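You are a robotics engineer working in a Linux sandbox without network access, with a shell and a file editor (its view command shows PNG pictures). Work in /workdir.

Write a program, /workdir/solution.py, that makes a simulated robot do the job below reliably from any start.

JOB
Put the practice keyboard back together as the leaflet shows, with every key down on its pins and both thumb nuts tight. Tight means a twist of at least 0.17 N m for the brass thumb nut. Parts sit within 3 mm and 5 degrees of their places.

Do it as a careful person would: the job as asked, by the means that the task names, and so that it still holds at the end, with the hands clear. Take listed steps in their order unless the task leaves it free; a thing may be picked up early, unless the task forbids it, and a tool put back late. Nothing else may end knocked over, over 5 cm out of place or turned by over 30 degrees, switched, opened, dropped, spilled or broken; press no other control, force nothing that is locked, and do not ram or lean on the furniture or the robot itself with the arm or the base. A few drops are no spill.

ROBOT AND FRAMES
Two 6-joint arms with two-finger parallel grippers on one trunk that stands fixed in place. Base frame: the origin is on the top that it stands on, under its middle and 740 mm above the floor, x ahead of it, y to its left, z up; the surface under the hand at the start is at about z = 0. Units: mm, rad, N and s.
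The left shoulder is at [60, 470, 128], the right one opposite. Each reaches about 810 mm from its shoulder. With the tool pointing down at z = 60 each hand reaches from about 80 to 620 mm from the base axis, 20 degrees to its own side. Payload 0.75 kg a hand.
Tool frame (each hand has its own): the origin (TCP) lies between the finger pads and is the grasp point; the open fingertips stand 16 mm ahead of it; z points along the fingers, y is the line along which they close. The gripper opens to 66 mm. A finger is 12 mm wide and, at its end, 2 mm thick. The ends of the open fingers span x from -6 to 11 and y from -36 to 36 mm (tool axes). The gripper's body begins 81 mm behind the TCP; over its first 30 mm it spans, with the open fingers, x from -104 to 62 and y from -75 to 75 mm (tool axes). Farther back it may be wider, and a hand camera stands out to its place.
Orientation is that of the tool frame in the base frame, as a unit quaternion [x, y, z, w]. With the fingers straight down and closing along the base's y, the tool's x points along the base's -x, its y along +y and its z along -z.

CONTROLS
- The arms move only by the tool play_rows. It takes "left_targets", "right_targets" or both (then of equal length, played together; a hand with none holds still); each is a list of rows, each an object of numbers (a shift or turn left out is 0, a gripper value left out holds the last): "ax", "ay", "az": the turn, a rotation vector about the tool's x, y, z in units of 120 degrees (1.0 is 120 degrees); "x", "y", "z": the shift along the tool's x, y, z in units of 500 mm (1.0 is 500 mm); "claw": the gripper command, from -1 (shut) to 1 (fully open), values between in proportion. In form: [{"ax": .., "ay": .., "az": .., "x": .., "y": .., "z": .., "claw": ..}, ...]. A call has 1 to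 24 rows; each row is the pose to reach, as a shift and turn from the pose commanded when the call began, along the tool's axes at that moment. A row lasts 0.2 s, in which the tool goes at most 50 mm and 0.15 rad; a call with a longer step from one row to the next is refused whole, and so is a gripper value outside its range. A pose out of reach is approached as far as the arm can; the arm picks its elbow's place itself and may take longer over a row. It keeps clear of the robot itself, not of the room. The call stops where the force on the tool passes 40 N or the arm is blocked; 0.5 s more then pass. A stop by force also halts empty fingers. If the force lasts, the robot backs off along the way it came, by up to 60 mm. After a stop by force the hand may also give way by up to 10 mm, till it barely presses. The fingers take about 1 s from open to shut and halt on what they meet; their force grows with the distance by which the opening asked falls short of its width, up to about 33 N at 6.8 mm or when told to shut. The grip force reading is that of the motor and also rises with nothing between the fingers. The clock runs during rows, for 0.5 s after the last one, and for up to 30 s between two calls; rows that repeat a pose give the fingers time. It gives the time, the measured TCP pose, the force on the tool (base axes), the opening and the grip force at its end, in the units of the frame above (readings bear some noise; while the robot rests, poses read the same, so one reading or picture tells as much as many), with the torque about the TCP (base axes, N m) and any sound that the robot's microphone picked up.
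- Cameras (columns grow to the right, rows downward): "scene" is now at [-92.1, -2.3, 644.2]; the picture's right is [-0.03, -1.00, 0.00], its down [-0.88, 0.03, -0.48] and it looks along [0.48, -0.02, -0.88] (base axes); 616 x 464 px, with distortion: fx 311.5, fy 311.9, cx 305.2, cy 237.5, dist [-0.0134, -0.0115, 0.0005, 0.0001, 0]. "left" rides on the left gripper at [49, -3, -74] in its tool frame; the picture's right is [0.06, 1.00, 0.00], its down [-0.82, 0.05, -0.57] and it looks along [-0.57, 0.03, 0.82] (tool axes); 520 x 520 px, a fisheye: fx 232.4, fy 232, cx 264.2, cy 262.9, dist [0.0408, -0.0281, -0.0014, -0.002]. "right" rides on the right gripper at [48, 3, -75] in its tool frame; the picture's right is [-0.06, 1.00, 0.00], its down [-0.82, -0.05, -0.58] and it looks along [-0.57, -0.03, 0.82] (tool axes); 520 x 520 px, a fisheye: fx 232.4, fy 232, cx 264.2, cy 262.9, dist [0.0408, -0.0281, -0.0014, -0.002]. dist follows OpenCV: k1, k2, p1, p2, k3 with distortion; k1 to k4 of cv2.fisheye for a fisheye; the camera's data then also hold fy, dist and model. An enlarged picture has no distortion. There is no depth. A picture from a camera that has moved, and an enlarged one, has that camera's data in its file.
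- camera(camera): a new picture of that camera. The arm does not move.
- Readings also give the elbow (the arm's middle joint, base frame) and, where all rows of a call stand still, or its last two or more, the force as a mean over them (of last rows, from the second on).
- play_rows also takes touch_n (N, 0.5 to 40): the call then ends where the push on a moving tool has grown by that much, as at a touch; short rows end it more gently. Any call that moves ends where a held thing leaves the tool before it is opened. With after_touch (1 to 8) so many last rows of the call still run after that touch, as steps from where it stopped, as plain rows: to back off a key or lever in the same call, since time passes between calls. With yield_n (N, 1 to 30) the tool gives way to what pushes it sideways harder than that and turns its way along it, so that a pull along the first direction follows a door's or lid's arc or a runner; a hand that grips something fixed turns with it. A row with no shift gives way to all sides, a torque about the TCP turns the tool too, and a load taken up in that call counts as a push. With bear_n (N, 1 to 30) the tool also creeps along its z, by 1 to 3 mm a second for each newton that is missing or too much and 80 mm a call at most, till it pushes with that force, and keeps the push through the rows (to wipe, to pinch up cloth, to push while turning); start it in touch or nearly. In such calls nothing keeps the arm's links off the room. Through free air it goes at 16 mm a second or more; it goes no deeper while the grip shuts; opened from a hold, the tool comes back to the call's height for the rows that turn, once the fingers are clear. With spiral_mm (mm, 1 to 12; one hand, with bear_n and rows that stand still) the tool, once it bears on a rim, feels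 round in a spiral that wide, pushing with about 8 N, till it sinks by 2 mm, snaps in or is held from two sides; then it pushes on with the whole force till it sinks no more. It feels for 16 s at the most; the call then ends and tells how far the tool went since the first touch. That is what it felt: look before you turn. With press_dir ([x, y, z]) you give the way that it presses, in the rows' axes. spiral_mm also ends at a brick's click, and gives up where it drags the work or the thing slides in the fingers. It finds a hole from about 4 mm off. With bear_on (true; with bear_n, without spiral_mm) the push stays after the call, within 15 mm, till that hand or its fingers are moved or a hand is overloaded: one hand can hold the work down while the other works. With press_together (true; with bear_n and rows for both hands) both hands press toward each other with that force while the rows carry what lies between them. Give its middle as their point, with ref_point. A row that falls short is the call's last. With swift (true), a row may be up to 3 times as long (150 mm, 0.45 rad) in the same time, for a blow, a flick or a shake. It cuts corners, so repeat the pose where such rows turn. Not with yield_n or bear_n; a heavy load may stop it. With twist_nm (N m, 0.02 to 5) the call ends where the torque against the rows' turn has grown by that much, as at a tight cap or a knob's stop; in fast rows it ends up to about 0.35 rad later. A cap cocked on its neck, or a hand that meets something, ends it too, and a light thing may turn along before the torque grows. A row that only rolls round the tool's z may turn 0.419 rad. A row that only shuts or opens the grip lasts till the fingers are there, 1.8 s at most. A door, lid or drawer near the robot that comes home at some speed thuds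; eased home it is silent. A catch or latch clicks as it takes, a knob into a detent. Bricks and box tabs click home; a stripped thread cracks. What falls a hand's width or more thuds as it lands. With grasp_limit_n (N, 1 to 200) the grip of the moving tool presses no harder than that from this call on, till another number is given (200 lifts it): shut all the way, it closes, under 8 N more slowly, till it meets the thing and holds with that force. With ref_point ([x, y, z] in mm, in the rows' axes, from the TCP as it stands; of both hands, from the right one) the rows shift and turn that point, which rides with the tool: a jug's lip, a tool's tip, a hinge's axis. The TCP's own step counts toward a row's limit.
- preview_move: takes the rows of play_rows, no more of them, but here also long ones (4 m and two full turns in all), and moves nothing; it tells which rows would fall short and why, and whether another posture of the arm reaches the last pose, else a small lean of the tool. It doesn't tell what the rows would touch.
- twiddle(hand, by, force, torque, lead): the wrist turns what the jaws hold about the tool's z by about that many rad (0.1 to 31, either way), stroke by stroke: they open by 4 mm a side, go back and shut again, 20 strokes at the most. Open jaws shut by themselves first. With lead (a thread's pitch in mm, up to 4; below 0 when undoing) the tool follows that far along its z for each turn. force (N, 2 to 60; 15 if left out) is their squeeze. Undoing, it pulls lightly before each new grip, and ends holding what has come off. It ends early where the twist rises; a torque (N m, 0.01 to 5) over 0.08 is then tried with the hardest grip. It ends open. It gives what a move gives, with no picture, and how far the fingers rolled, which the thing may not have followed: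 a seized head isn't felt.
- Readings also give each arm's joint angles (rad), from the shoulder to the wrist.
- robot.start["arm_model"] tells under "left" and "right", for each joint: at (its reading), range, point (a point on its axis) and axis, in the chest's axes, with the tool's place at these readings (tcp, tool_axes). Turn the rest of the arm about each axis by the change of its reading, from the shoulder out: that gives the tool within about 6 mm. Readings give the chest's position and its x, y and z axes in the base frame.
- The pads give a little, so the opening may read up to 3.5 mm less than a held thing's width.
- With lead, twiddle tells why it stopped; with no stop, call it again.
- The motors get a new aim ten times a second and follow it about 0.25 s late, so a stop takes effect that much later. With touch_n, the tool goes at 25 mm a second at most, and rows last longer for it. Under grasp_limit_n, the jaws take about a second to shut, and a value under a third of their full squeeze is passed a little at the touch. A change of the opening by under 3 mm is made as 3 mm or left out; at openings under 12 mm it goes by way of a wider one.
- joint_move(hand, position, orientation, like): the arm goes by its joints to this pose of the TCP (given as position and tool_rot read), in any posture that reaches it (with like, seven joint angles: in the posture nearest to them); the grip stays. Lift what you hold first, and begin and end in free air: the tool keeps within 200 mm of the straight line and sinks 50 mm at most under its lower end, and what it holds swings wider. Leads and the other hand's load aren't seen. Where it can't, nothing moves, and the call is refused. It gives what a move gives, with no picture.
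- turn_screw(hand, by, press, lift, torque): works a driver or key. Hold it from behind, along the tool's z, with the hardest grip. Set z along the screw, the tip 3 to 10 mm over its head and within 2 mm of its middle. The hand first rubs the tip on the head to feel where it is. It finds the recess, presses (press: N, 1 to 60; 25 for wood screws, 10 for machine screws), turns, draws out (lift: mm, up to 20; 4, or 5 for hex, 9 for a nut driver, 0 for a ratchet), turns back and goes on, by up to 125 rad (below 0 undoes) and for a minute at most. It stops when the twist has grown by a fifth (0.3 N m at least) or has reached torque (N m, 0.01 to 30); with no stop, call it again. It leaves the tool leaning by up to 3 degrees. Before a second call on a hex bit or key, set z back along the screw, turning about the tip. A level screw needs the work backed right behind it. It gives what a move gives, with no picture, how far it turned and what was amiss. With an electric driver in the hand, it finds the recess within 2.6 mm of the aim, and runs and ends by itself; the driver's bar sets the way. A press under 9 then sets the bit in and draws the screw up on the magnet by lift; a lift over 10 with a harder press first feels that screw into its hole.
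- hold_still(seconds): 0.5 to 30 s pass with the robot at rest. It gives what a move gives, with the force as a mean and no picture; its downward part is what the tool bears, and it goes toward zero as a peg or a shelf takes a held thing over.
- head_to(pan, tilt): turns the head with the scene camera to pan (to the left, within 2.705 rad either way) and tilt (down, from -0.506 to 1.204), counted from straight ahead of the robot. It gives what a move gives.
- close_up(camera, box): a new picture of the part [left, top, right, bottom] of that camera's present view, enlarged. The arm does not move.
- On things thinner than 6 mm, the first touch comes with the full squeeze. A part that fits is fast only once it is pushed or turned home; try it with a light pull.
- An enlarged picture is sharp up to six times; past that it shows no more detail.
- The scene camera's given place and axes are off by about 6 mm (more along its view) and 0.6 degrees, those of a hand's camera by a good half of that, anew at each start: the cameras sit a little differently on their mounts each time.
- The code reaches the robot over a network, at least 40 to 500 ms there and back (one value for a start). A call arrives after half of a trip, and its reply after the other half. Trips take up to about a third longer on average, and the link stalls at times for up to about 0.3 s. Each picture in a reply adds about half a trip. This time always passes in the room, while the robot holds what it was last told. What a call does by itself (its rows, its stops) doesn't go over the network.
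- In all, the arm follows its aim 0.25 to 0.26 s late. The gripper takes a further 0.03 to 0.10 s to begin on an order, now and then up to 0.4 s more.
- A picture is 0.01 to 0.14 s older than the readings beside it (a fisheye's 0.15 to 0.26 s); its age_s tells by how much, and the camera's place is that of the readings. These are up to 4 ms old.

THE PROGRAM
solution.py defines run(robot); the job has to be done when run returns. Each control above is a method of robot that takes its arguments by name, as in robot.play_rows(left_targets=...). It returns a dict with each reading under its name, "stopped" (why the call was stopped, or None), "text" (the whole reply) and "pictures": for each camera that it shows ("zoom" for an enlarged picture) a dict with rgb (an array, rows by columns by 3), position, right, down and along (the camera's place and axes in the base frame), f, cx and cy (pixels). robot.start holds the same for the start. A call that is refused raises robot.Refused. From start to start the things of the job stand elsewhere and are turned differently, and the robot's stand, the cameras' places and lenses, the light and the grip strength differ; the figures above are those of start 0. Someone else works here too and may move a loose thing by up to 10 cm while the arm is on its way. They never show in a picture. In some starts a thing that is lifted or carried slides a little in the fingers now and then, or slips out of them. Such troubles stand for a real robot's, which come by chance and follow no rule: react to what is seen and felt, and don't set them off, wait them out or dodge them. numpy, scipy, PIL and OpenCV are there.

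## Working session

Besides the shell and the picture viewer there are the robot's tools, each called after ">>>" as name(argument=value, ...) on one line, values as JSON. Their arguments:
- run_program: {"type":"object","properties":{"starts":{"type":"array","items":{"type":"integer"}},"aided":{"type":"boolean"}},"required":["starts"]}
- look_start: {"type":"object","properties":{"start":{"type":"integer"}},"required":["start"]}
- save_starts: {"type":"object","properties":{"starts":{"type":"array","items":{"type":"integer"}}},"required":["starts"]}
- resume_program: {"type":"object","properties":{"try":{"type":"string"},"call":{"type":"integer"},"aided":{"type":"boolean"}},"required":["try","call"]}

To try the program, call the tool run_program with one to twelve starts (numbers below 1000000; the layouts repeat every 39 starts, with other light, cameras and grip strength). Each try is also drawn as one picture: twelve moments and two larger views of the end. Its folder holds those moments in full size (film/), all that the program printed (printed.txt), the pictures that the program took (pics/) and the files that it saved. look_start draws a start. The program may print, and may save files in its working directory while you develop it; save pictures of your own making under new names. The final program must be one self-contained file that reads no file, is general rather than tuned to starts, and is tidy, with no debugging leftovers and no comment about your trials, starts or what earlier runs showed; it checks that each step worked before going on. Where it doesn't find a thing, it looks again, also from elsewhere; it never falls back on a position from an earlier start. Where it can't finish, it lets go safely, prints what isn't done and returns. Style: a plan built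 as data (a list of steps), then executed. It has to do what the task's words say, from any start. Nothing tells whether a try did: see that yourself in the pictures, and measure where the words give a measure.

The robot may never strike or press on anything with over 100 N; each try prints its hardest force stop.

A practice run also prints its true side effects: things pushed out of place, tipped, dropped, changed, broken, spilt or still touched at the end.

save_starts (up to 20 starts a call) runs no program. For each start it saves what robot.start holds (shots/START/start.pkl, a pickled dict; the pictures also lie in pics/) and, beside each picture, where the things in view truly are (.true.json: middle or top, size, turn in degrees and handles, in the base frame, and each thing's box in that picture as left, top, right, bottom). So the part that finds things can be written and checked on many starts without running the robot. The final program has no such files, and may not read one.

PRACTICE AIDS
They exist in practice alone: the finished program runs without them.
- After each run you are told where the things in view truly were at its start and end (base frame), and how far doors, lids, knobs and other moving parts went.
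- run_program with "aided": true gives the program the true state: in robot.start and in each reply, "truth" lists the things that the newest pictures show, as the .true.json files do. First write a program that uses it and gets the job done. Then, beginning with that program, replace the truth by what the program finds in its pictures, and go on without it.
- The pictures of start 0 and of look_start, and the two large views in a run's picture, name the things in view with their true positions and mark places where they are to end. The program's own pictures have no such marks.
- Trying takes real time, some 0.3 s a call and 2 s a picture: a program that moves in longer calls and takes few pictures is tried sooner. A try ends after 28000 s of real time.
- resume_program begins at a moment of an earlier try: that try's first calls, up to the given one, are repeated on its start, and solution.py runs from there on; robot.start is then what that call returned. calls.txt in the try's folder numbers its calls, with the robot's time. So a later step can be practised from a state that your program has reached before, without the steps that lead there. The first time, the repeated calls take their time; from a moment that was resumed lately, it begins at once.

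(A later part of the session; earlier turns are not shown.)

```bash
cd /workdir; cat src/j_skills.py src/k_plan.py
```

```text
# ------------------------------------------------------------------- skills

IN_HAND, BAR_IN_HAND = spread(1.5, 1.5), spread((2, 0.7, 1.5), (2.5, 2.5, 0.6))
WIDE_SLIDE = 12.0
# Views of the frame for calibrating an arm: bearing from the frame's middle, counted from the shoulder's; the tool's
# tilt and its roll joint in degrees; its distance in mm.
CALIBRATION_VIEWS = ((0, 40, 20, 230), (35, 35, -50, 190), (-35, 30, -120, 170), (0, 20, -60, 140), (-30, 45, 60, 170),
                     (20, 30, 130, 150), (0, 60, 0, 330), (45, 50, 70, 260), (-20, 40, -140, 130), (10, 35, 150, 200))
LOOKOUTS = [np.array([x, y, 0.0]) for x in (400, 170) for y in (280, -280, 0)]


def survey(bench):
    """Finds the frame, the mat and the parts, and corrects the head camera's pose by the first two."""
    view = bench.overview()
    given = view.T
    T, merit = Finder(view, bench.fixtures).find(KEY_FRAME, UPRIGHT, 8)
    if merit < 0.15:
        raise Trouble('the frame was not found')
    frame = pose(T[:3, 3] * [1, 1, 0], turn(Z, heading(T[:3, 0])))
    view.T = frame @ inv(T) @ view.T
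    mat, leaflet, pivot = frame @ MAT_AT, (LEAFLET, frame @ LEAFLET_AT), frame[:3, 3]
    result = best_fit([view], [(FRAME, frame)], [(MAT, mat), leaflet], spread(4, 0.5), pivot, 0.55, 4)
    if result.score < 0.35:
        raise Trouble('the frame was not made out clearly')
    view.T = inv(result.motion) @ view.T
    mat = best_fit([view], [(MAT, mat)], [(FRAME, frame)], spread((5, 5, 0.1), (0.02, 0.02, 1)), pivot, 0.5, 4).motion @ mat
    view.T = inv(fit([view], [(FRAME, frame), (MAT, mat)], [leaflet], spread(3, 0.3), pivot).motion) @ view.T
    bench.frame, bench.scene_error = frame, view.T @ inv(given)
    bench.fixtures += [(MAT, mat), (TRAY, mat), leaflet]
    log('frame', frame[:3, 3], heading(frame[:3, 0]), merit, result.score)  # dbg
    search(bench, view, bench.parts)


def search(bench, view, parts):
    """Looks for these parts in a view: for those that lie upright, then any way up or, if lost, however they fell."""
    finder = Finder(view, bench.world())
    for thorough, part in product((False, True), parts):
        if part.at is None:
            lies = (FALLEN if part.losses else FLAT) if thorough else UPRIGHT
            T, merit = finder.find(part.kind, lies, 12 if thorough else 7, part.last_seen)
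            if merit > (0.2 if thorough else 0.5):
                part.put(T)
                part.doubted = thorough or part.losses > 0
                finder.learn(*part.body)
                log('found', part.kind.name, '%.2f' % merit, part.middle.round(), T[2, :3])  # dbg
    keep('search', view, bench.world())  # dbg


def look_for(bench, kind=None):
    """Searches for missing parts with the head camera and with the hands'; with these first if a part is lost again."""
    missing = bench.missing(kind)
    spots = [part.last_seen for part in missing if part.losses] + LOOKOUTS
    looks = [partial(bench.peer, spot) for spot in spots]
    looks.insert(len(looks) if any(part.losses > 1 for part in missing) else 0, bench.overview)
    for look in looks:
        if bench.missing(kind):
            search(bench, look(), missing)


def calibrate(bench, side):
    """Shows an arm's camera the frame from all round, and learns from that where the arm truly is."""
    arm = next(arm for arm in bench.arms if arm.side == side)
    middle = apply(bench.frame, FRAME.middle)
    for swing, tilt, roll, distance in CALIBRATION_VIEWS:
        T = arm.pointing(middle, distance, tilt, np.radians(roll), swing * arm.chain.sign)
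        if strain(arm, [T]) == np.inf or clearance(apply(T, gripper_skin(OPEN + 30)) - 20 * Z, bench.world()) < 20:
            continue
        bench.travel(arm, T)
        view = bench.look(arm)
        doubt = spread(*((12, 2.5), (5, 1.2), (3, 0.7))[min(len(arm.sightings), 2)])
        known = [body for body in bench.world() if body[0].owner is not None]
        rough = best_fit([view], known, [], doubt, apply(view.T, 100 * Z), 0.35, 10)
        view.T = inv(rough.motion) @ view.T
        frame, *rest = bench.world()
        fine = best_fit([view], [frame], rest, spread(1.5, 0.5), middle, 0.5, 2)
        view.T = inv(fine.motion) @ view.T
        log('calib', side, (swing, tilt, roll, distance), '%.2f %.2f' % (rough.score, fine.score), fine.count, step_between(arm.eye(), view.T, middle) * [1, 1, 1, 57.3, 57.3, 57.3])  # dbg
        keep('calib', view, bench.world())  # dbg
        if fine.score > 0.42:
            arm.learn(view.T, middle)
    if len(arm.sightings) < 4:
        raise Trouble(f'the {side} arm could not be calibrated')
    bench.park(arm)


def approach_gap(bench, part, leg):
    """The widest opening, up to the usual one, with which the fingers pass what lies beside the part."""
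    T, bodies = taking_pose(part, leg), bench.world(part)
    gaps = leg.grasp.width + np.array([SPARE_GAP, 13, 9])
    return next((gap for gap in gaps if room_beside(apply(T, gripper_skin(gap)), bodies) > 3), leg.grasp.width + 6)


def reconsider(bench, view, part):
    """Weighs in a close view whether a part doesn't lie otherwise than it seemed: on another face, or end for end."""
    finder = Finder(view, bench.world(part))
    merit = finder.judge(part.kind, part.T, spread(1, 0.7))[1]
    T, rival = finder.find(part.kind, FLAT, 5, part.middle) if merit < SURE else (None, 0.0)
    log('  reconsider', part.kind.name, '%.2f %.2f' % (merit, rival), T is not None and T[2, :3])  # dbg
    if rival > max(1.2 * merit, 0.3):
        part.put(min((T @ alike for alike in part.kind.alike), key=lambda same: apart(same, part.T)[1]))


def take(bench, part, leg):
    """Looks closely at a part and grips it; gives up early if it isn't where the leg was planned for."""
    arm, giver, planned, approach = leg.arm, part.holder, part.T, backed(taking_pose(part, leg), 65)
    arm.mishaps.append(approach)
    bench.travel(arm, approach)
    arm.grip(leg.grasp.width + 35)
    view = bench.look(arm)
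    if bench.sight([view], part, spread(4, 2) if giver else spread((4, 4, 1.5), (1, 1, 2)), 4, slide=4) < (0.33 if giver else 0.4):
        if giver:
            raise Trouble(f'the {part.kind.name} is not seen in the other hand')
        return part.lose()
    if not giver:
        if part.doubted:
            reconsider(bench, view, part)
        if beyond(planned, part.T, (12, 8)):
            arm.mishaps.pop()
            return
    arm.grip(approach_gap(bench, part, leg))
    for distance in (35, 24):
        arm.glide(backed(taking_pose(part, leg), distance))
    seen = bench.sight([bench.look(arm)], part, spread(1.5, 1)) > 0.35 or giver
    if not seen or beyond(arm.pose(), backed(taking_pose(part, leg), 24), (12, 8)):
        arm.glide(backed(arm.pose(), 45))
        return
    for distance in (16, 4):
        arm.glide(backed(taking_pose(part, leg), distance))
    arm.glide(taking_pose(part, leg), press=0)
    arm.grip(0)
    if not -4.5 < arm.gap - leg.grasp.width < 2:
        arm.grip(approach_gap(bench, part, leg))
        arm.glide(backed(arm.pose(), 45))
        if not giver:
            part.lose()
        raise Trouble(f'the fingers missed the {part.kind.name}')
    arm.mishaps.pop()
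    part.put(arm.pose() @ inv(leg.grasp.tool), arm)
    part.width = leg.grasp.width
    if giver:
        giver.grip(giver.gap + SPARE_GAP)
        giver.glide(backed(giver.pose(), 50))
        bench.park(giver)
    else:
        arm.glide(shifted(arm.pose(), 42 * Z))
    check_hold(bench, part, [bench.look(arm)])


def slipped(bench, part):
    """Whether a held part has left the fingers; it is then looked for in the place that it was over, or anywhere."""
    if part.holder.gap > part.width - 4.5:
        return False
    for place in PLACES:
        seat = bench.frame @ place.pose
        over = np.linalg.norm((apply(seat, place.kind.shape.middle) - part.middle)[:2]) < 6
        if over and place.kind is part.kind and not bench.seated(place):
            part.put(seat, place=place)
            return True
    part.lose()
    return True


def seen_in_hand(bench, part, views, slide=0, roll=True):
    """Measures how a part lies in the hand, where it may have slid or swung; tells whether it was made out.

    Without roll, it is taken to lie between the pads as flat as it did.
    """
    before, bar, free = part.at, part.kind in BARS, np.r_[1, 1, 1, 1 if roll else 0.02, 1, 1]
    best = bench.sight(views, part, (BAR_IN_HAND if bar else IN_HAND) * free, slide=slide), part.at
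    if best[0] > (0.5 if bar else 0.4):
        return True
    for swing, shift in product((0, 12, -12, 25, -25, 45, -45), (0,) if slide else (0, 9, -9)):
        part.at = nudged(before, np.r_[shift * X, np.radians(swing) * Y], PINCH)
        score = bench.sight(views, part, spread((4, 1.5, 4), (2, 6, 2)) * free, 2, slide and WIDE_SLIDE)
        best = max(best, (score - 0.08 - 0.002 * abs(swing) - 0.004 * abs(shift), part.at), key=first)
        if best[0] > 0.47:
            break
    part.at = best[1] if best[0] > 0.3 else before
    return best[0] > 0.3


def check_hold(bench, part, views, **options):
    if slipped(bench, part):
        raise Trouble(f'the {part.kind.name} slipped out of the hand')
    if not seen_in_hand(bench, part, views, **options):
        raise Trouble(f'the {part.kind.name} is not made out in the hand')


def set_down(bench, part):
    """Lays a held part on the freest spot of the mat, and lets go of it."""
    arm, kind, bodies = part.holder, part.kind, bench.world(part)
    faces = [face @ alike[:3, :3] for face, alike in product(ANY_FACE, kind.alike)]
    rest = min(faces, key=lambda R: R[2] @ part.at[2, :3])
    skin = np.vstack([gripper_skin(part.width + SPARE_GAP), apply(part.at, kind.skin)])
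    others, options = [body for body in bodies if body[0] is not MAT], []
    for x, y, yaw in product(range(-190, 60, 30), range(150, 390, 20), range(0, 360, 45)):
        R = turn(Z, yaw) @ rest
        spot = apply(bench.frame, (x, y * arm.chain.sign, MAT_TOP - (kind.skin @ R[2]).min()))
        tool = pose(spot - R @ kind.shape.middle * [1, 1, 0], R) @ inv(part.at)
        if (cost := strain(arm, [tool, shifted(tool, 60 * Z)])) < np.inf:
            options.append((cost - clearance(apply(tool, skin) + 25 * Z, [(shape, shifted(T, 25 * Z)) for shape, T in others]), tool))
    if not options:
        raise Trouble(f"the {kind.name} can't be set down")
    tool = min(options, key=first)[1]
    bench.travel(arm, shifted(tool, 60 * Z))
    for height in (45, 32, 22, 14, 7, 1):
        arm.glide(shifted(tool, height * Z), press=0)
        if arm.pose()[2, 3] > tool[2, 3] + height + 8:
            break
    arm.grip(part.width + SPARE_GAP)
    part.put(tool @ part.at)
    part.doubted = True
    arm.glide(shifted(arm.pose(), 45 * Z))


def make_room(bench, part):
    """Slides a hemmed-in part to and fro under shut fingertips, so that it pushes the loose parts beside it away."""
    points, options = apply(part.T, part.kind.shape.skin(2)), []
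    for arm, grasp in product(bench.arms, grasps_of(part.kind)):
        T = part.T @ grasp.tool
        tip = apply(T, TIP)
        if T[2, 2] < -0.8:
            T = shifted(T, (points[np.linalg.norm((points - tip)[:, :2], axis=1) < 7, 2].max(initial=0) - tip[2]) * Z)
            if room_beside(apply(T, gripper_skin(0)), bench.world(part)) > 1:
                options.append((grasp.cost + strain(arm, [T, shifted(T, 45 * Z)]), arm, T))
    cost, arm, T = min(options, key=first, default=(np.inf, None, None))
    if cost == np.inf:
        return
    across, firm = unit(T[:3, 1] * [1, 1, 0]), bench.keyboard() + bench.fixtures
    slack = min(room_beside(points, firm), 2) - 0.5
    ends = [side * next(s for s in (16, 12, 8, 4, 0) if room_beside(points + side * s * across, firm) > slack) for side in (1, -1)]
    log('  make room', part.kind.name, arm.side, T[:3, 3].round(), ends)  # dbg
    bench.park(arm.other)
    bench.travel(arm, shifted(T, 45 * Z))
    before = part.middle
    bench.sight([bench.look(arm)], part, spread((4, 4, 1.5), (1, 1, 2)))
    T = shifted(T, part.middle - before)
    arm.grip(0)
    for height in (20, 6):
        arm.glide(shifted(T, height * Z))
    for aside in (0, *ends, np.mean(ends)):
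        arm.glide(shifted(T, aside * across), press=4)
    arm.glide(shifted(arm.pose(), 45 * Z))
    arm.grip(OPEN)


def fetch(bench, place):
    """Gets a part for this place into a hand that can seat it."""
    for _ in range(10):
        held = [part for part in bench.parts if part.holder]
        if not held:
            look_for(bench, place.kind)
        loose = [part for part in bench.parts if part.kind is place.kind and part.at is not None and not part.place]
        cost, legs, part = min(((*route(bench, part, place), part) for part in held or loose), key=first, default=(np.inf, [], None))
        log('route', place.name, '%.1f' % cost, [(leg.arm.side, apply(leg.grasp.tool, TIP).round(), leg.grasp.tool[:3, 2].round(1), leg.tilt) for leg in legs])  # dbg
        if held and cost == np.inf:
            set_down(bench, part)
        elif cost == np.inf:
            for part in loose:
                if part.doubted:
                    make_room(bench, part)
                part.lose()
            raise Trouble(f'no {place.kind.name} was found that can be brought to its place')
        elif not held:
            bench.park(legs[0].arm.other)
            take(bench, part, legs[0])
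        elif len(legs) > 1:
            bench.travel(part.holder, legs[1].meeting @ inv(part.at))
            take(bench, part, legs[1])
        else:
            return part
    raise Trouble(f'the {place.kind.name} was not got hold of')


def withdraw(bench):
    """Draws the hands back from whatever they are close to: upward with a part, else with the fingers a little open."""
    for arm in bench.arms:
        part = bench.held_by(arm)
        if part:
            arm.grip(0)
        holds = part and not slipped(bench, part)
        start, others = arm.pose(), bench.world(part) + bench.grippers(arm.other)
        if clearance(apply(start, bench.skin(arm)), others) < 20:
            if not holds and arm.squeeze > 3:
                arm.grip(arm.gap + RELEASE_GAP + 2)
            ways = [shifted(start, distance * (Z if holds else -start[:3, 2])) for distance in (45, 30, 15)]
            arm.glide(next((T for T in ways if arm.room(T) > 0.03), start))


def recover(bench, afresh):
    """Frees the hands after trouble and looks at everything again; afresh sets down what is held."""
    withdraw(bench)
    if bench.frame is None:
        bench.gazes.append(bench.gazes.pop(0))
        return
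    view = bench.overview()
    bench.find_frame(view)
    for part in bench.parts:
        if part.at is not None and not part.place and not part.holder:
            if bench.sight([view], part, spread((2, 2, 1), (1, 1, 1.5))) < 0.3:
                part.lose()
    search(bench, view, bench.missing())
    for part in bench.parts:
        if part.holder and (afresh or not seen_in_hand(bench, part, [bench.look(part.holder)])):
            set_down(bench, part)


# ----------------------------------------------------------------- the plan

Step = namedtuple('Step', 'what action arguments')

PLAN = [Step('finding the frame and the parts', survey, ()),
        *(Step(f'calibrating the {side} arm', calibrate, (side,)) for side in ('left', 'right')),
        Step('looking for parts that were not seen', look_for, ()),
        *(Step(f'seating the {place.name}', fit_part, (place,)) for place in PLACES),
        *(Step(f'tightening the {place.name}', tighten, (place,)) for place in NUT_PLACES)]
ATTEMPTS = 8


def worked(what, action, *arguments):
    """Runs an action, and tells whether it went well; if not, it prints why."""
    try:
        action(*arguments)
    except Exception as trouble:
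        print(f'{what}: {trouble}')
        log('TROUBLE', what, repr(trouble), '' if isinstance(trouble, Trouble) else traceback.format_exc())  # dbg
        return False
    return True


def carry_out(bench, step):
    for attempt in range(ATTEMPTS):
        dump(bench, step)  # dbg
        log('==', step.what, 't', max(arm.reply['t'] for arm in bench.arms), 'call', bench.robot.n)  # dbg
        if worked(step.what, step.action, bench, *step.arguments):
            return True
        worked('looking again', recover, bench, attempt % 2 == 1)
    return False


def clear_hands(bench):
    for part in bench.parts:
        if part.holder:
            set_down(bench, part)
    for arm in bench.arms:
        bench.park(arm)


def run(robot):
    robot = Counted(robot)  # dbg
    bench = Bench(robot) if not RESUME else resumed(robot)  # dbg
    bench = Bench(robot)  # fin
    for index, step in enumerate(PLAN):
        if skip(bench, step):  # dbg
            continue  # dbg
        if not carry_out(bench, step):
            print('Not done:', '; '.join(left.what for left in PLAN[index:]))
            break
    else:
        print('The keyboard is together and both thumb nuts are tight.')
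    any(worked('clearing the hands', clear_hands, bench) for _ in range(3))
```

```bash
cd /workdir; cat src/jk_seat.py; cat dev/debug.py; cat dev/drop.py; cat dev/off.py
```

```text
# ------------------------------------------------------------------ seating

# Sideways offsets in mm at which a part that stands on its pins is tried, from the middle outward.
FEELING = [0.45 * np.sqrt(k) * turn(Z, 137.5 * k)[0] for k in range(12)]
# How far off in mm a part may seem to be while it is on its guides, and when it sits.
ASIDE, SEATED = 4.0, 3.0


def misses(T, seat, place):
    """How far the points where a part at T meets its guides are from where they are on this seat."""
    guides = apply(inv(seat) @ place.pose, place.guides)
    return apply(T, guides) - apply(seat, guides)


class Seating:
    """The way of a held part down to its seat; heights count from there."""

    def __init__(self, bench, part, place):
        self.bench, self.part, self.place, self.arm = bench, part, place, part.holder
        cost, self.seat = seating(bench, self.arm, part, holding(part), place, {})
        if cost == np.inf:
            raise Trouble(f"the {part.kind.name} can't be seated as it is held")

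    def tool(self, height, aside=0):
        return shifted(self.bench.frame @ self.seat, height * Z + aside) @ inv(self.part.at)

    def misses(self):
        return misses(inv(self.bench.frame) @ self.part.T, self.seat, self.place)

    @property
    def height(self):
        return self.misses()[:, 2].max()

    @property
    def aside(self):
        return np.linalg.norm(self.misses()[:, :2], axis=1).max()

    @property
    def slant(self):
        return np.ptp(self.misses()[:, 2])

    def look(self, slide=4.0):
        """Measures the frame and the part anew.  The slat's lower edge shows only while it is above the keys."""
        views = [self.bench.look(self.arm)]
        self.bench.sight_frame(views[0])
        if len(self.part.kind.alike) > 1:
            views += self.bench.glance()
        check_hold(self.bench, self.part, views, slide=slide if self.part.kind in BARS and len(views) > 1 else 0,
                   roll=self.place is not SLAT_PLACE or self.height > hover_height(self.place) - 1)
        log(' seen', self.misses().ravel())  # dbg

    def go(self, height, aside=0, press=None):
        self.arm.glide(self.tool(height, aside), press)
        log(' at', '%.1f' % height, self.misses().ravel())  # dbg

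    def rock(self, count, height, press):
        """One more push, a little to one side and, for a round part, with a twist."""
        if count and self.part.kind.round:
            before, self.seat = self.seat, self.seat @ pose(R=turn(Z, 20 * (-1) ** count))
            if min(self.arm.room(self.tool(above)) for above in (0, hover_height(self.place) + 8)) < 0.05:
                self.seat = before
        self.go(height, FEELING[count], press)

    def line_up(self):
        """Comes down in steps till the part is a little over its guides."""
        hover = hover_height(self.place)
        self.bench.travel(self.arm, self.tool(hover + 18))
        self.look(WIDE_SLIDE)
        self.go(hover + 10)
        self.go(hover + 4)
        self.look()
        for _ in range(3):
            if self.aside > 2.5:
                self.go(hover + 4)
        for height in np.arange(hover - 2, self.place.entry + 7, -6):
            self.check_aim()
            self.go(height)

    def land(self):
        """Aims at the guides from just over them, again if the arm came out beside, and goes down."""
        entry = self.place.entry
        for attempt in range(4):
            if attempt:
                self.go(entry + 11)
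                self.go(entry + 7)
            self.go(entry + 4)
            self.go(entry + 2, press=0)
            if self.aside < self.place.play * (1 + 0.25 * attempt) or self.height < entry - 2:
                break
        self.check_aim()
        self.go(entry - 4.5, press=0)

    def feel(self):
        """Feels about with a light push if the part has come to stand on its guides; tells whether it is on them."""
        entry = self.place.entry
        for count in range(3 if self.part.kind in BARS else 7):
            if count:
                self.rock(count - 1, min(self.height, entry) - 1.5, self.place.press)
            if self.height < entry - 2.5 or count == 1:
                self.look()
                if self.height + 0.3 * self.slant < entry - 2.5 and self.aside < ASIDE:
                    return True
                if self.slant > 4 or self.aside > 2.5:
                    break
        return False

    def enter(self):
        """Gets the part onto its guides; after a miss it is lifted, looked at and tried a little to one side."""
        middle, entry = self.seat, self.place.entry
        for count, offset in enumerate(FEELING[:12:2]):
            self.seat = shifted(middle, offset)
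            if count:
                self.go(entry + 12, press=0)
                log(' PECK', count)  # dbg
            if count or hover_height(self.place) > entry + 4:
                self.go(entry + 7)
                self.look()
            self.land()
            if self.feel():
                return
        self.give_up("didn't find its guides")

    def sink(self, to):
        """Goes down along the guides, rocking the part where it sticks."""
        stuck = 0
        while self.height > to + (2.5 if stuck > 1 else 1.2):
            before = self.height
            self.rock(stuck, max(before - 9, to), self.place.press * min(stuck, 3) / 2)
            stuck += self.height > before - 1
            if stuck > 7:
                self.give_up('stuck on the way down')
        self.look()
        if self.height > self.place.entry - 1.5 or self.aside > ASIDE:
            self.give_up('came off its guides')

    def check_aim(self):
        if self.aside > ASIDE:
            self.give_up("doesn't come over its guides")

    def give_up(self, why):
        self.arm.glide(shifted(self.arm.pose(), (hover_height(self.place) + 8 - self.height) * Z), press=0)
        raise Trouble(f'the {self.part.kind.name} {why}')

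    def let_go(self):
        self.arm.grip(self.part.width + RELEASE_GAP)
        self.part.put(self.bench.frame @ self.place.pose, place=self.place)
        self.arm.glide(shifted(self.arm.pose(), 22 * Z))
        self.arm.grip(50)


def perches(place):
    """Poses in which a bar lies with one end in its place and the other on the rim of its guide."""
    return [place.pose @ nudged(np.eye(4), np.r_[0, 0, 0, np.cross(end, [0, aside, -place.entry]) / (2 * end @ end)], end)
            for end, aside in product(place.guides, (-6, 6))]


def inspect(bench, part, view):
    """How far in mm a part that was let go is seen from its place; infinite if it isn't made out there."""
    place = part.place
    bench.sight_frame(view, without=part)
    views = [view] + bench.glance(part)

    def seen_from(start, doubt):
        part.at = start
        return bench.sight(views, part, doubt), part.at

    found = [seen_from(place.pose, spread((0.7, 0.7, 3), (0.7, 1.5, 0.7)))]
    if place is SLAT_PLACE:
        found += [seen_from(T, spread(1.2, 1)) for T in perches(place)]
    if found[0][0] < 0.38:
        found.append(seen_from(place.pose, spread((3, 3, 12), (4, 6, 2))))
    score, part.at = max(found, key=first)
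    off = misses(part.at, place.pose, place)
    log(' SEATED', place.name, '%.2f' % score, off.ravel(), np.array([s for s, _ in found]))  # dbg
    return max(off[:, 2].max(), np.linalg.norm(off[:, :2], axis=1).max()) if score > 0.38 else np.inf


def fit_part(bench, place):
    """Seats a part and sees that it sits; one that doesn't is taken up again where the fingers can get at it."""
    part, off = bench.seated(place), np.inf
    if part is None:
        part = fetch(bench, place)
        way = Seating(bench, part, place)
        way.line_up()
        way.enter()
        way.sink(min(release_height(bench, part, way.tool(0), part.width), place.entry - 3.5))
        way.let_go()
        off = inspect(bench, part, bench.look(way.arm))
    if off > SEATED:
        off = inspect(bench, part, bench.peer(part.middle))
    if off == np.inf:
        part.lose()
        raise Trouble(f'the {part.kind.name} is not seen in its place')
    if off > SEATED:
        part.put(part.T)
        if route(bench, part, place)[0] < np.inf:
            raise Trouble(f'the {part.kind.name} is {off:.0f} mm off its place')
        part.put(part.T, place=place)
        print(f'the {place.name} seems to sit {off:.0f} mm off, and is out of reach there')
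    else:
        part.at = place.pose




import pickle, time, os, traceback
np.set_printoptions(precision=2, suppress=True, linewidth=220)
_LOG = open('log.txt', 'w'); _T0 = time.time(); _N = [0]
def log(*a):
    print('%4.0f' % (time.time() - _T0), *a, file=_LOG); _LOG.flush()
def keep(name, view, world):
    _N[0] += 1
    shapes = {id(v): k for k, v in globals().items() if isinstance(v, Shape)}
    shapes.update({id(v): f'WHITE_KEYS[{i}]' for i, v in enumerate(WHITE_KEYS)}); shapes.update({id(v): f'FINGERS[{i}]' for i, v in FINGERS.items()})
    d = {k: v for k, v in view.__dict__.items() if k not in ('log', 'rgb', 'grippers')}
    d['png'] = cv2.imencode('.png', view.rgb)[1]
    pickle.dump((d, [(shapes[id(s)], T) for s, T in world], [(shapes[id(s)], T) for s, T in view.grippers]), open('k%03d_%s.pkl' % (_N[0], name), 'wb'))
    log('    [k%03d]' % _N[0])

RESUME = None
ONLY = None
class Counted:
    def __init__(self, robot): self._r, self.n = robot, 0
    def __getattr__(self, name):
        f = getattr(self._r, name)
        if not callable(f) or name == 'Refused': return f
        def g(**k):
            self.n += 1
            return f(**k)
        return g
def _named():
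    d = {k: v for k, v in globals().items() if isinstance(v, (Shape, Kind))}
    for n in ('WHITE_KEYS', 'KEYS', 'PLACES'): d.update({f'{n}[{i}]': v for i, v in enumerate(globals()[n])})
    return d
_AT = [0]
def skip(bench, step):
    i = [s is step for s in PLAN].index(True)
    return i < _AT[0] or (ONLY and i not in ONLY)
def dump(bench, step):
    i = [s is step for s in PLAN].index(True)
    names = {id(v): k for k, v in _named().items()}; names[id(bench.robot)] = 'robot'
    names.update({id(c): c.__name__ for c in (Bench, Arm, Part, Chain, View)})
    class P(pickle.Pickler):
        def persistent_id(self, o): return names.get(id(o))
    for a in bench.arms: a.reply = {k: v for k, v in a.reply.items() if k.startswith(('left', 'right')) or k in ('t', 'stopped', 'text')}
    if bench.head is not None: bench.head.rgb = bench.head.log = None
    with open('state_%02d_call%d.pkl' % (i, bench.robot.n), 'wb') as f: P(f).dump(bench)
def load_state(path, robot):
    class U(pickle.Unpickler):
        def persistent_load(self, k): return robot if k == 'robot' else eval(k)
    return U(open(path, 'rb')).load()
def resumed(robot):
    import glob
    run, step, *call = RESUME
    fs = sorted(glob.glob('/workdir/runs/%s/state_%02d_call*.pkl' % (run, step)), key=lambda f: int(f.split('call')[-1][:-4]))
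    f = next((f for f in fs if call and f.endswith('call%d.pkl' % call[0])), fs[0])
    _AT[0], robot.n = step, int(f.split('call')[-1][:-4])
    bench = load_state(f, robot)
    bench.__dict__.setdefault('gazes', list(GAZES))
    bench.arms[0].other, bench.arms[1].other = bench.arms[::-1]
    for a in bench.arms: a.__dict__.setdefault('mishaps', [])
    if call and call[0] != robot.n:
        robot.n = call[0]
        for a in bench.arms:
            a._read(robot.start); a.aim = a._command(a.q); a.lag_doubt += np.diag([0.006, 0]) ** 2
    return bench
import random
DROP_P = 0.4
_rng = random.Random(int(time.time() * 1000) % 100000 + os.getpid())
_FUSE = {}
_put, _play = Part.put, Arm.play
def _put2(self, T, holder=None, place=None):
    if holder is not None and self.holder is None and self.losses < 2 and _rng.random() < (DROP_P if len(self.kind.alike) == 1 else 0.65):
        _FUSE[self] = _rng.choice((_rng.uniform(25, 130), _rng.uniform(25, 260)))
    _put(self, T, holder, place)
def _play2(self, aims):
    for part in [p for p in _FUSE if p.holder is self]:
        at, done = self.aim, []
        for a in aims:
            for b in np.linspace(at, a, 13)[1:]:
                _FUSE[part] -= apart(self.chain.pose(at), self.chain.pose(b))[0]; at = b
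                if _FUSE[part] < 0:
                    del _FUSE[part]
                    _play(self, done + [b])
                    log('DROP', part.kind.name, part.middle.round(), 'in frame', apply(inv(part.bench.frame), part.middle).round())
                    self.grip(self.gap + 12); self.grip(0)
                    raise Trouble('dropped in practice')
            done.append(a)
    _play(self, aims)
Part.put, Arm.play = _put2, _play2
exec(open('/workdir/dev/lib.py').read())
import types,traceback
_src=open('/workdir/dev/debug.py').read()
exec(_src[_src.index('def _named'):_src.index('_AT = [0]')]); exec(_src[_src.index('def load_state'):_src.index('def resumed')])
def state(run,n):
    b=load_state(glob.glob('/workdir/runs/%s/state_%02d_call*.pkl'%(run,n))[0],types.SimpleNamespace(n=0))
    for a in b.arms: a.__dict__.setdefault('mishaps',[])
    b.arms[0].other,b.arms[1].other=b.arms[::-1]
    return b
```

```bash
cd /workdir; cat nutlog; grep -n "tightening" runs/033_start186/log.txt; awk '/== tightening/{f=1} f' runs/033_start186/log.txt | grep -v "\[k" | cut -c1-190 | sed -n 1,140p
```

```text
#!/bin/bash
python - "$@" <<'P'
import sys,re
for run in sys.argv[1:]:
    print('#####',run);out=''
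    on=False
    for l in open(f'/workdir/runs/{run}/log.txt'):
        w=l.split()
        if 'found thumb' in l: print(' '.join(w))
        if '==' in l: on='nut' in l
        if not on or len(w)<2: continue
        t=re.sub(r'\s+',' ',l.strip())
        if w[1]=='==': out+='\n'+t+'\n  '
        elif w[1]=='TROUBLE': out+='\n  '+t[:130]
        elif w[1]=='seen' or w[1]=='SEATED': out+=w[1][:2]+t[t.index('['):].replace('[ ','[')+' '
        elif w[1]=='NUT': out+='\n  h'+w[2]+' '+re.sub(r'(\.\d)\d',r'\1',t[t.index('['):])+' '
        elif w[1]=='stroke': out+=t[t.index('stroke')+6:].replace('False','-')
        elif w[1]=='pull': out+=' '+w[3]
        elif w[1]=='route': out+='R'+w[5]+' '
    print(out)
P
3104:4231 == tightening the left thumb nut t 2504.4 call 1512
3219:4704 TROUBLE tightening the left thumb nut Trouble("the hand doesn't get to the left thumb nut") 
3229:4733 == tightening the left thumb nut t 2693.8 call 1621
3275:4865 == tightening the right thumb nut t 2755.4 call 1658
4231 == tightening the left thumb nut t 2504.4 call 1512
4231   travel right [357. -91. 117.] via 2 margin 2.0 q [ 0.95  0.2   1.73 -0.01  0.82 -2.7 ]
4235   follow right [ -6. -10.  -1.  -2.   1.   5.] [6.11 0.87]
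4236   frame 0.72 0.61 267 [-0.56  0.08 -0.46  0.08  0.12  0.21]
4237   grip right 0 0.0 19.7 None
4238   glide right None [-0.63 -1.95 -0.82 -0.24  0.07 -0.2 ] [-0. -3.  6. -4.  1.  5.] F [0.8, 0.8, 2.4]
4239   glide right None [-0.73 -1.9  -0.09 -0.17  0.05 -0.2 ] [-0. -4.  6. -3.  1.  5.] F [-0.1, -0.2, 2.5]
4240   glide right None [-0.67 -1.38 -0.9  -0.12  0.11 -0.15] [-0. -2.  5. -1. -0.  3.] F [0.1, -0.1, 2.5]
4243   glide right 6.0 [-1.31 -2.34  1.66 -0.08 -0.03  0.09] [ -0. -10.   8.  -1.   2.  -2.] F [-1.6, -1.6, 20.3]
4243   travel left [454. 129. 152.] via 2 margin 7.0 q [0.72 0.56 1.02 0.01 1.6  2.7 ]
4253   follow left [ -4.  -8.   0.   1.   3. -10.] [4.34 0.44]
4257   grip left 37.0 37.5 0.1 None
4261   glide left None [ 1.57  0.23  1.4  -0.19 -0.09 -0.13] [-3.  1. -7.  1.  2. -5.] F [1.5, -1.6, 2.9]
4263   frame 0.70 0.36 98 [ 1.21  1.08 -0.77 -0.12  0.2  -0.32]
4265   frame 0.68 0.72 438 [-1.32 -0.7   0.65 -0.11 -0.13  0.14]
4265   sight thumb nut 0.60 91 [-0.64 -0.14  1.34 -0.04 -0.01 -0.  ]
4265  NUT 7.34 [-0.41 -0.65 31.24 -0.19 -0.09 -0.35] [427.67  23.22  -0.8 ]
4271   glide left None [ 1.35  0.43  1.57  0.1  -0.05  0.22] [ -2.   3. -10.  -2.   8.   2.] F [0.7, -1.2, 2.8]
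4274   glide left None [-1.37 -0.83 -0.05  0.14 -0.15 -0.15] [ 4. -2.  4. -4. -2.  2.] F [4.4, -3.5, 1.2]
4278   glide left None [-1.72 -1.18 -0.74  0.16  0.27 -0.07] [ 4.  3. -2.  1.  5.  2.] F [1.1, -1.0, 2.7]
4283   glide left None [-0.8   0.53  1.22 -0.09 -0.24 -0.05] [ 1. -8.  9. -2. -6.  0.] F [0.1, -0.9, -1.5]
4287   glide left None [ 0.37  0.82  0.33 -0.14  0.1   0.3 ] [-3. -2.  2.  3. -0.  2.] F [-1.1, 0.6, 1.2]
4292   grip left 19.5 23.2 11.6 None
4306   stroke False 2.70 0.09 23.2 12.2 [2.6, -2.3, 3.2]
4306   helper [355.78 -93.29  78.3 ] [-1.3, -1.7, 18.5]
4311   grip left 34.0 34.0 0.1 None
4321   frame 0.67 0.43 118 [ 0.17  0.    0.05 -0.11 -0.05  0.14]
4323   frame 0.68 0.73 447 [-1.45 -0.51  0.38  0.01  0.15  0.01]
4323   sight thumb nut 0.62 69 [-0.74  0.07 -0.34 -0.03 -0.03 -0.  ]
4323  NUT 6.14 [-0.53  0.65  0.4   0.14  0.21 -0.86] [427.88  23.19  -0.73]
4328   grip left 19.5 23.2 12.4 None
4343   stroke False 2.70 0.11 23.2 12.1 [5.2, -3.4, 7.4]
4343   helper [355.84 -93.24  78.32] [-1.3, 0.5, 17.6]
4349   grip left 34.0 34.3 0.0 None
4359   frame 0.67 0.43 113 [ 1.48 -0.73 -0.18 -0.04  0.01  0.76]
4361   frame 0.68 0.72 432 [-2.4   0.26 -0.07  0.28 -0.05 -0.62]
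4361   sight thumb nut 0.64 64 [-0.87  0.12 -0.16 -0.03 -0.06 -0.  ]
4361  NUT 5.12 [-1.09  0.57  1.04  0.24 -0.02 -0.64] [429.35  22.75  -0.9 ]
4366   grip left 19.5 23.2 12.1 None
4386   stroke False 2.70 0.1 23.2 11.8 [-0.1, -1.3, 2.3]
4386   helper [355.94 -93.16  78.31] [-1.2, -0.6, 17.8]
4392   grip left 34.0 34.0 0.0 None
4402   frame 0.70 0.40 111 [ 2.53 -0.99  0.32  0.01 -0.06  1.03]
4404   frame 0.68 0.70 431 [-4.61  1.24 -0.89  0.21 -0.03 -1.67]
4404   sight thumb nut 0.65 66 [-1.12  0.01 -0.11 -0.03 -0.07 -0.  ]
4404  NUT 4.16 [-1.24  0.02  1.4   0.3  -0.44 -1.17] [431.91  22.22  -0.56]
4411   grip left 19.5 22.4 9.7 None
4429   stroke False 2.70 0.09 21.9 8.3 [-3.6, 3.1, -2.9]
4429   helper [355.98 -93.14  78.32] [-0.2, -1.4, 18.5]
4435   grip left 34.0 33.8 0.0 None
4447   frame 0.70 0.45 106 [-1.82  0.86  0.2  -0.13 -0.09 -0.76]
4449   frame 0.68 0.72 422 [-2.94  0.53 -0.76  0.28  0.12 -0.95]
4449   sight thumb nut 0.65 66 [-0.89  0.09 -0.21 -0.03 -0.05 -0.  ]
4449  NUT 3.09 [-1.21  0.35  2.54  0.64 -0.47 -1.17] [430.18  22.65  -0.32]
4455   glide left None [-0.92 -0.95 -1.01  0.06 -0.26  0.27] [ 4. -2.  6. -4. -7.  9.] F [-2.4, 2.3, -1.0]
4459   glide left None [-0.67 -0.41 -0.32 -0.19  0.09  0.32] [ 0. -2.  4.  4. -3.  5.] F [-0.3, -1.0, 1.4]
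4462   grip left 19.5 21.9 9.2 None
4475   stroke False 2.70 0.07 21.9 8.9 [-1.8, 2.3, -4.8]
4475   helper [356.08 -93.3   78.11] [-2.1, -0.8, 17.3]
4481   grip left 34.0 33.8 0.0 None
4491   frame 0.67 0.45 113 [-1.65  0.58 -0.24 -0.05  0.05 -0.75]
4494   frame 0.69 0.72 437 [-1.65 -0.08  0.11  0.19  0.11 -0.25]
4494   sight thumb nut 0.65 63 [-0.59  0.05  0.16 -0.03 -0.03 -0.  ]
4494  NUT 2.40 [ 0.06 -0.31  0.16 -0.15 -0.17 -0.31] [428.49  22.87  -0.58]
4501   grip left 17.0 22.1 14.9 None
4539   stroke False 2.70 0.08 21.9 14.4 [1.0, -1.6, -0.3]
4539   helper [356.15 -93.2   78.34] [-0.8, -2.2, 15.9]
4545   grip left 34.0 34.0 0.1 None
4555   frame 0.66 0.48 108 [ 3.88 -1.75  0.    0.09  0.09  2.13]
4558   frame 0.64 0.71 424 [-4.76  1.62 -0.95  0.33 -0.17 -2.24]
4558   sight thumb nut 0.65 66 [-0.52  0.14 -0.14 -0.01 -0.01 -0.  ]
4558  NUT 1.40 [ 0.25  0.1   0.85  0.08 -0.38 -0.93] [432.28  22.11  -0.62]
4563   grip left 17.0 22.7 19.3 None
4606   stroke False 2.70 0.2 21.6 13.7 [3.7, -4.3, -0.4]
4606   helper [356.23 -93.09  78.3 ] [-1.2, -0.9, 17.4]
4611   grip left 0 21.6 23.9 None
4614   pull 2.720 0.10 21.3
4617   pull 2.740 0.11 21.3
4620   pull 2.760 0.13 21.3
4622   pull 2.780 0.15 21.1
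4625   pull 2.800 0.17 21.1
4628   pull 2.820 0.16 21.1
4631   pull 2.840 0.20 20.8
4635   pull 2.860 0.21 20.8
4638   pull 2.880 0.22 20.8
4642   pull 2.900 0.26 20.8
4645   pull 2.920 0.24 20.8
4648   pull 2.940 0.28 20.8
4651   pull 2.960 0.28 20.8
4659   grip left 34.0 34.0 0.0 None
4674 register failed 0.16
4675   frame 0.67 0.32 110 [ 9.96 -9.09  0.47 -0.08  0.13 -6.18]
4682   frame 0.70 0.72 408 [-3.47  1.85 -1.18  0.49 -0.14 -2.01]
4682   sight thumb nut 0.67 47 [-0.05  0.14 -0.09 -0.   -0.02  0.  ]
4682  NUT 0.41 [-32.94  -1.14   4.2   -0.99  -0.48  -3.27] [442.14  10.31  -0.2 ]
4691   glide left None [-19.16 -20.07   6.5   -1.04   0.76  -2.13] [43. -7. -9. 22. 13.  5.] F [-14.2, 2.0, 4.2]
4698   glide left None [-18.69 -20.58   6.12  -1.1    0.43  -2.38] [45. -8. -6. 19.  6.  2.] F [-3.4, -6.3, 11.2]
4704   glide left None [-17.3  -21.61   5.69  -1.33  -0.13  -2.83] [46. -9. -2. 16. -6. -5.] F [-1.6, -8.8, 12.7]
4704 TROUBLE tightening the left thumb nut Trouble("the hand doesn't get to the left thumb nut") 
4712   glide left None [ 2.96  2.67 -0.51  0.35 -0.34  0.23] [-4.  1. -1. -9. -1. -1.] F [-1.5, 1.9, -3.0]
4715   grip right 8.0 7.6 0.1 None
4719   glide right None [ 1.34 -0.12  1.6   0.57 -0.54  0.14] [ -3.  -6.   6.   0. -14.  -5.] F [2.3, 3.9, -1.0]
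4719   travel left [280. 470. 280.] via 2 margin 7.0 q [-0.02 -0.49  1.87  0.01  1.8   0.03]
4721   follow left [-13.  -0.   4.   7.   2.  -1.] [1.78 0.75]
4721   travel right [ 280. -470.  280.] via 2 margin 7.0 q [ 0.01 -0.5   1.87  0.01  1.78 -0.02]
4727   follow right [ 10.   0.   2.   9. -10.  -8.] [4.28 1.33]
4731   frame 0.70 0.65 353 [-1.18 -0.28  0.43  0.15 -0.23 -0.26]
4733 == tightening the left thumb nut t 2693.8 call 1621
4733   travel right [357. -94. 118.] via 2 margin 7.0 q [ 0.94  0.2   1.74 -0.01  0.82 -2.7 ]
4739   follow right [  0. -14.   7.  -3.  -4.  14.] [4.59 0.94]
4740   frame 0.72 0.53 185 [ 0.92 -0.29 -1.09  0.22 -0.03  0.14]
4741   grip right 0 0.0 19.6 None
4742   glide right None [-1.03 -1.68 -2.09 -0.09 -0.04  0.01] [ 0. -3. 11. -2. -8.  2.] F [1.1, 0.9, 2.2]
4743   glide right None [-0.33 -0.38 -1.01 -0.11 -0.06 -0.08] [ 1.  0.  3. -4. -2.  5.] F [0.8, 0.6, 1.1]
4744   glide right None [-0.09 -0.22 -0.89 -0.09 -0.04 -0.11] [ 1.  1.  2. -4. -2.  5.] F [1.5, -0.7, 3.1]
4747   glide right 6.0 [-0.83 -0.23  1.96  0.07  0.27 -0.03] [-1. -4. -2.  7.  8. -4.] F [-0.7, 2.2, 17.1]
4747   travel left [482. 112. 146.] via 2 margin 7.0 q [0.71 0.72 0.75 0.01 1.7  2.7 ]
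4759   follow left [ -3.   4. -15.  -4.  10.  -3.] [3.36 0.22]
4763   grip left 37.0 37.0 0.1 None
4768   glide left None [-0.48  1.08 -2.24  0.21  0.12 -0.05] [-0. -2. 11. -1. -5. -1.] F [9.2, -8.3, 1.7]
4769   frame 0.68 0.48 116 [ 0.29  0.67 -0.47 -0.25  0.25 -0.09]
4772   frame 0.69 0.70 401 [-0.44 -0.53  0.2   0.22 -0.28  0.02]
4772   sight thumb nut 0.65 84 [-0.17 -0.11  0.8  -0.01  0.01  0.  ]
4772  NUT 1.21 [-1.11  0.32 28.17  0.21  0.12 -0.15] [441.21  10.48  -0.8 ]
4778   glide left None [ 2.24  2.9   1.7   0.03 -0.08  0.28] [-6. -2. -2. -1.  3. -1.] F [3.1, -3.8, 2.7]
4782   glide left None [ 0.84  0.48 -2.73  0.09 -0.05  0.3 ] [-1.  2.  5. -2. -7.  4.] F [2.1, -1.3, 2.2]
4787   glide left None [ 1.45 -0.44  2.47 -0.15 -0.29  0.26] [ -1.   1. -10.  -1.   3.   4.] F [3.2, -3.1, 2.1]
4794   grip left 17.0 22.4 14.8 None
4812 STOP left stopped in row 17 (left hand): the torque grew by the amount asked; the commanded pose is now the measured one [-4.1, 2.9, -3.2] 21.6
4812   stroke True -0.84 -0.12 21.6 13.2 [-4.1, 2.9, -3.2]
4815   helper [357.94 -95.48  78.83] [3.7, 4.1, 5.9]
4819   grip left 0 21.3 24.5 None
4822   pull -0.818 0.18 21.3
4824   pull -0.798 0.24 21.3
4827   pull -0.778 0.23 21.3
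4830   pull -0.758 0.22 21.3
4833   pull -0.738 0.26 21.3
4836   pull -0.718 0.27 21.3
4839   pull -0.698 0.28 21.6
4842   pull -0.678 0.30 21.6
```

```bash
cd /workdir; ls runs/033_start186 | grep -v "^k" | head -50; sed -n 1590,1612p runs/033_start186/calls.txt | cut -c1-330
```

```text
calls.txt
film
film.png
log.txt
pics
printed.txt
solution.py
state_00_call0.pkl
state_01_call10.pkl
state_02_call34.pkl
state_03_call58.pkl
state_04_call58.pkl
state_05_call93.pkl
state_06_call150.pkl
state_07_call189.pkl
state_08_call226.pkl
state_09_call261.pkl
state_10_call296.pkl
state_11_call343.pkl
state_12_call386.pkl
state_13_call425.pkl
state_14_call460.pkl
state_15_call500.pkl
state_16_call551.pkl
state_17_call606.pkl
state_18_call653.pkl
state_19_call1171.pkl
state_19_call1335.pkl
state_19_call704.pkl
state_19_call854.pkl
state_19_call886.pkl
state_19_call991.pkl
state_20_call1389.pkl
state_21_call1439.pkl
state_22_call1474.pkl
state_23_call1512.pkl
state_23_call1621.pkl
state_24_call1658.pkl
1590 2650.8 s play_rows
1591 2651.6 s play_rows
1592 2652.4 s play_rows
1593 2653.2 s play_rows
1594 2654.0 s play_rows
1595 2654.8 s play_rows
1596 2655.7 s play_rows
1597 2656.6 s play_rows
1598 2657.4 s play_rows
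1599 2658.2 s play_rows
1600 2659.0 s play_rows
1601 2660.4 s play_rows
1602 2664.0 s play_rows
1603 2664.1 s camera
1604 2666.5 s close_up
1605 2669.4 s play_rows
1606 2671.6 s play_rows
1607 2673.8 s play_rows
1608 2676.7 s play_rows
1609 2678.1 s play_rows
1610 2680.9 s play_rows
1611 2685.0 s play_rows
1612 2690.4 s play_rows
```

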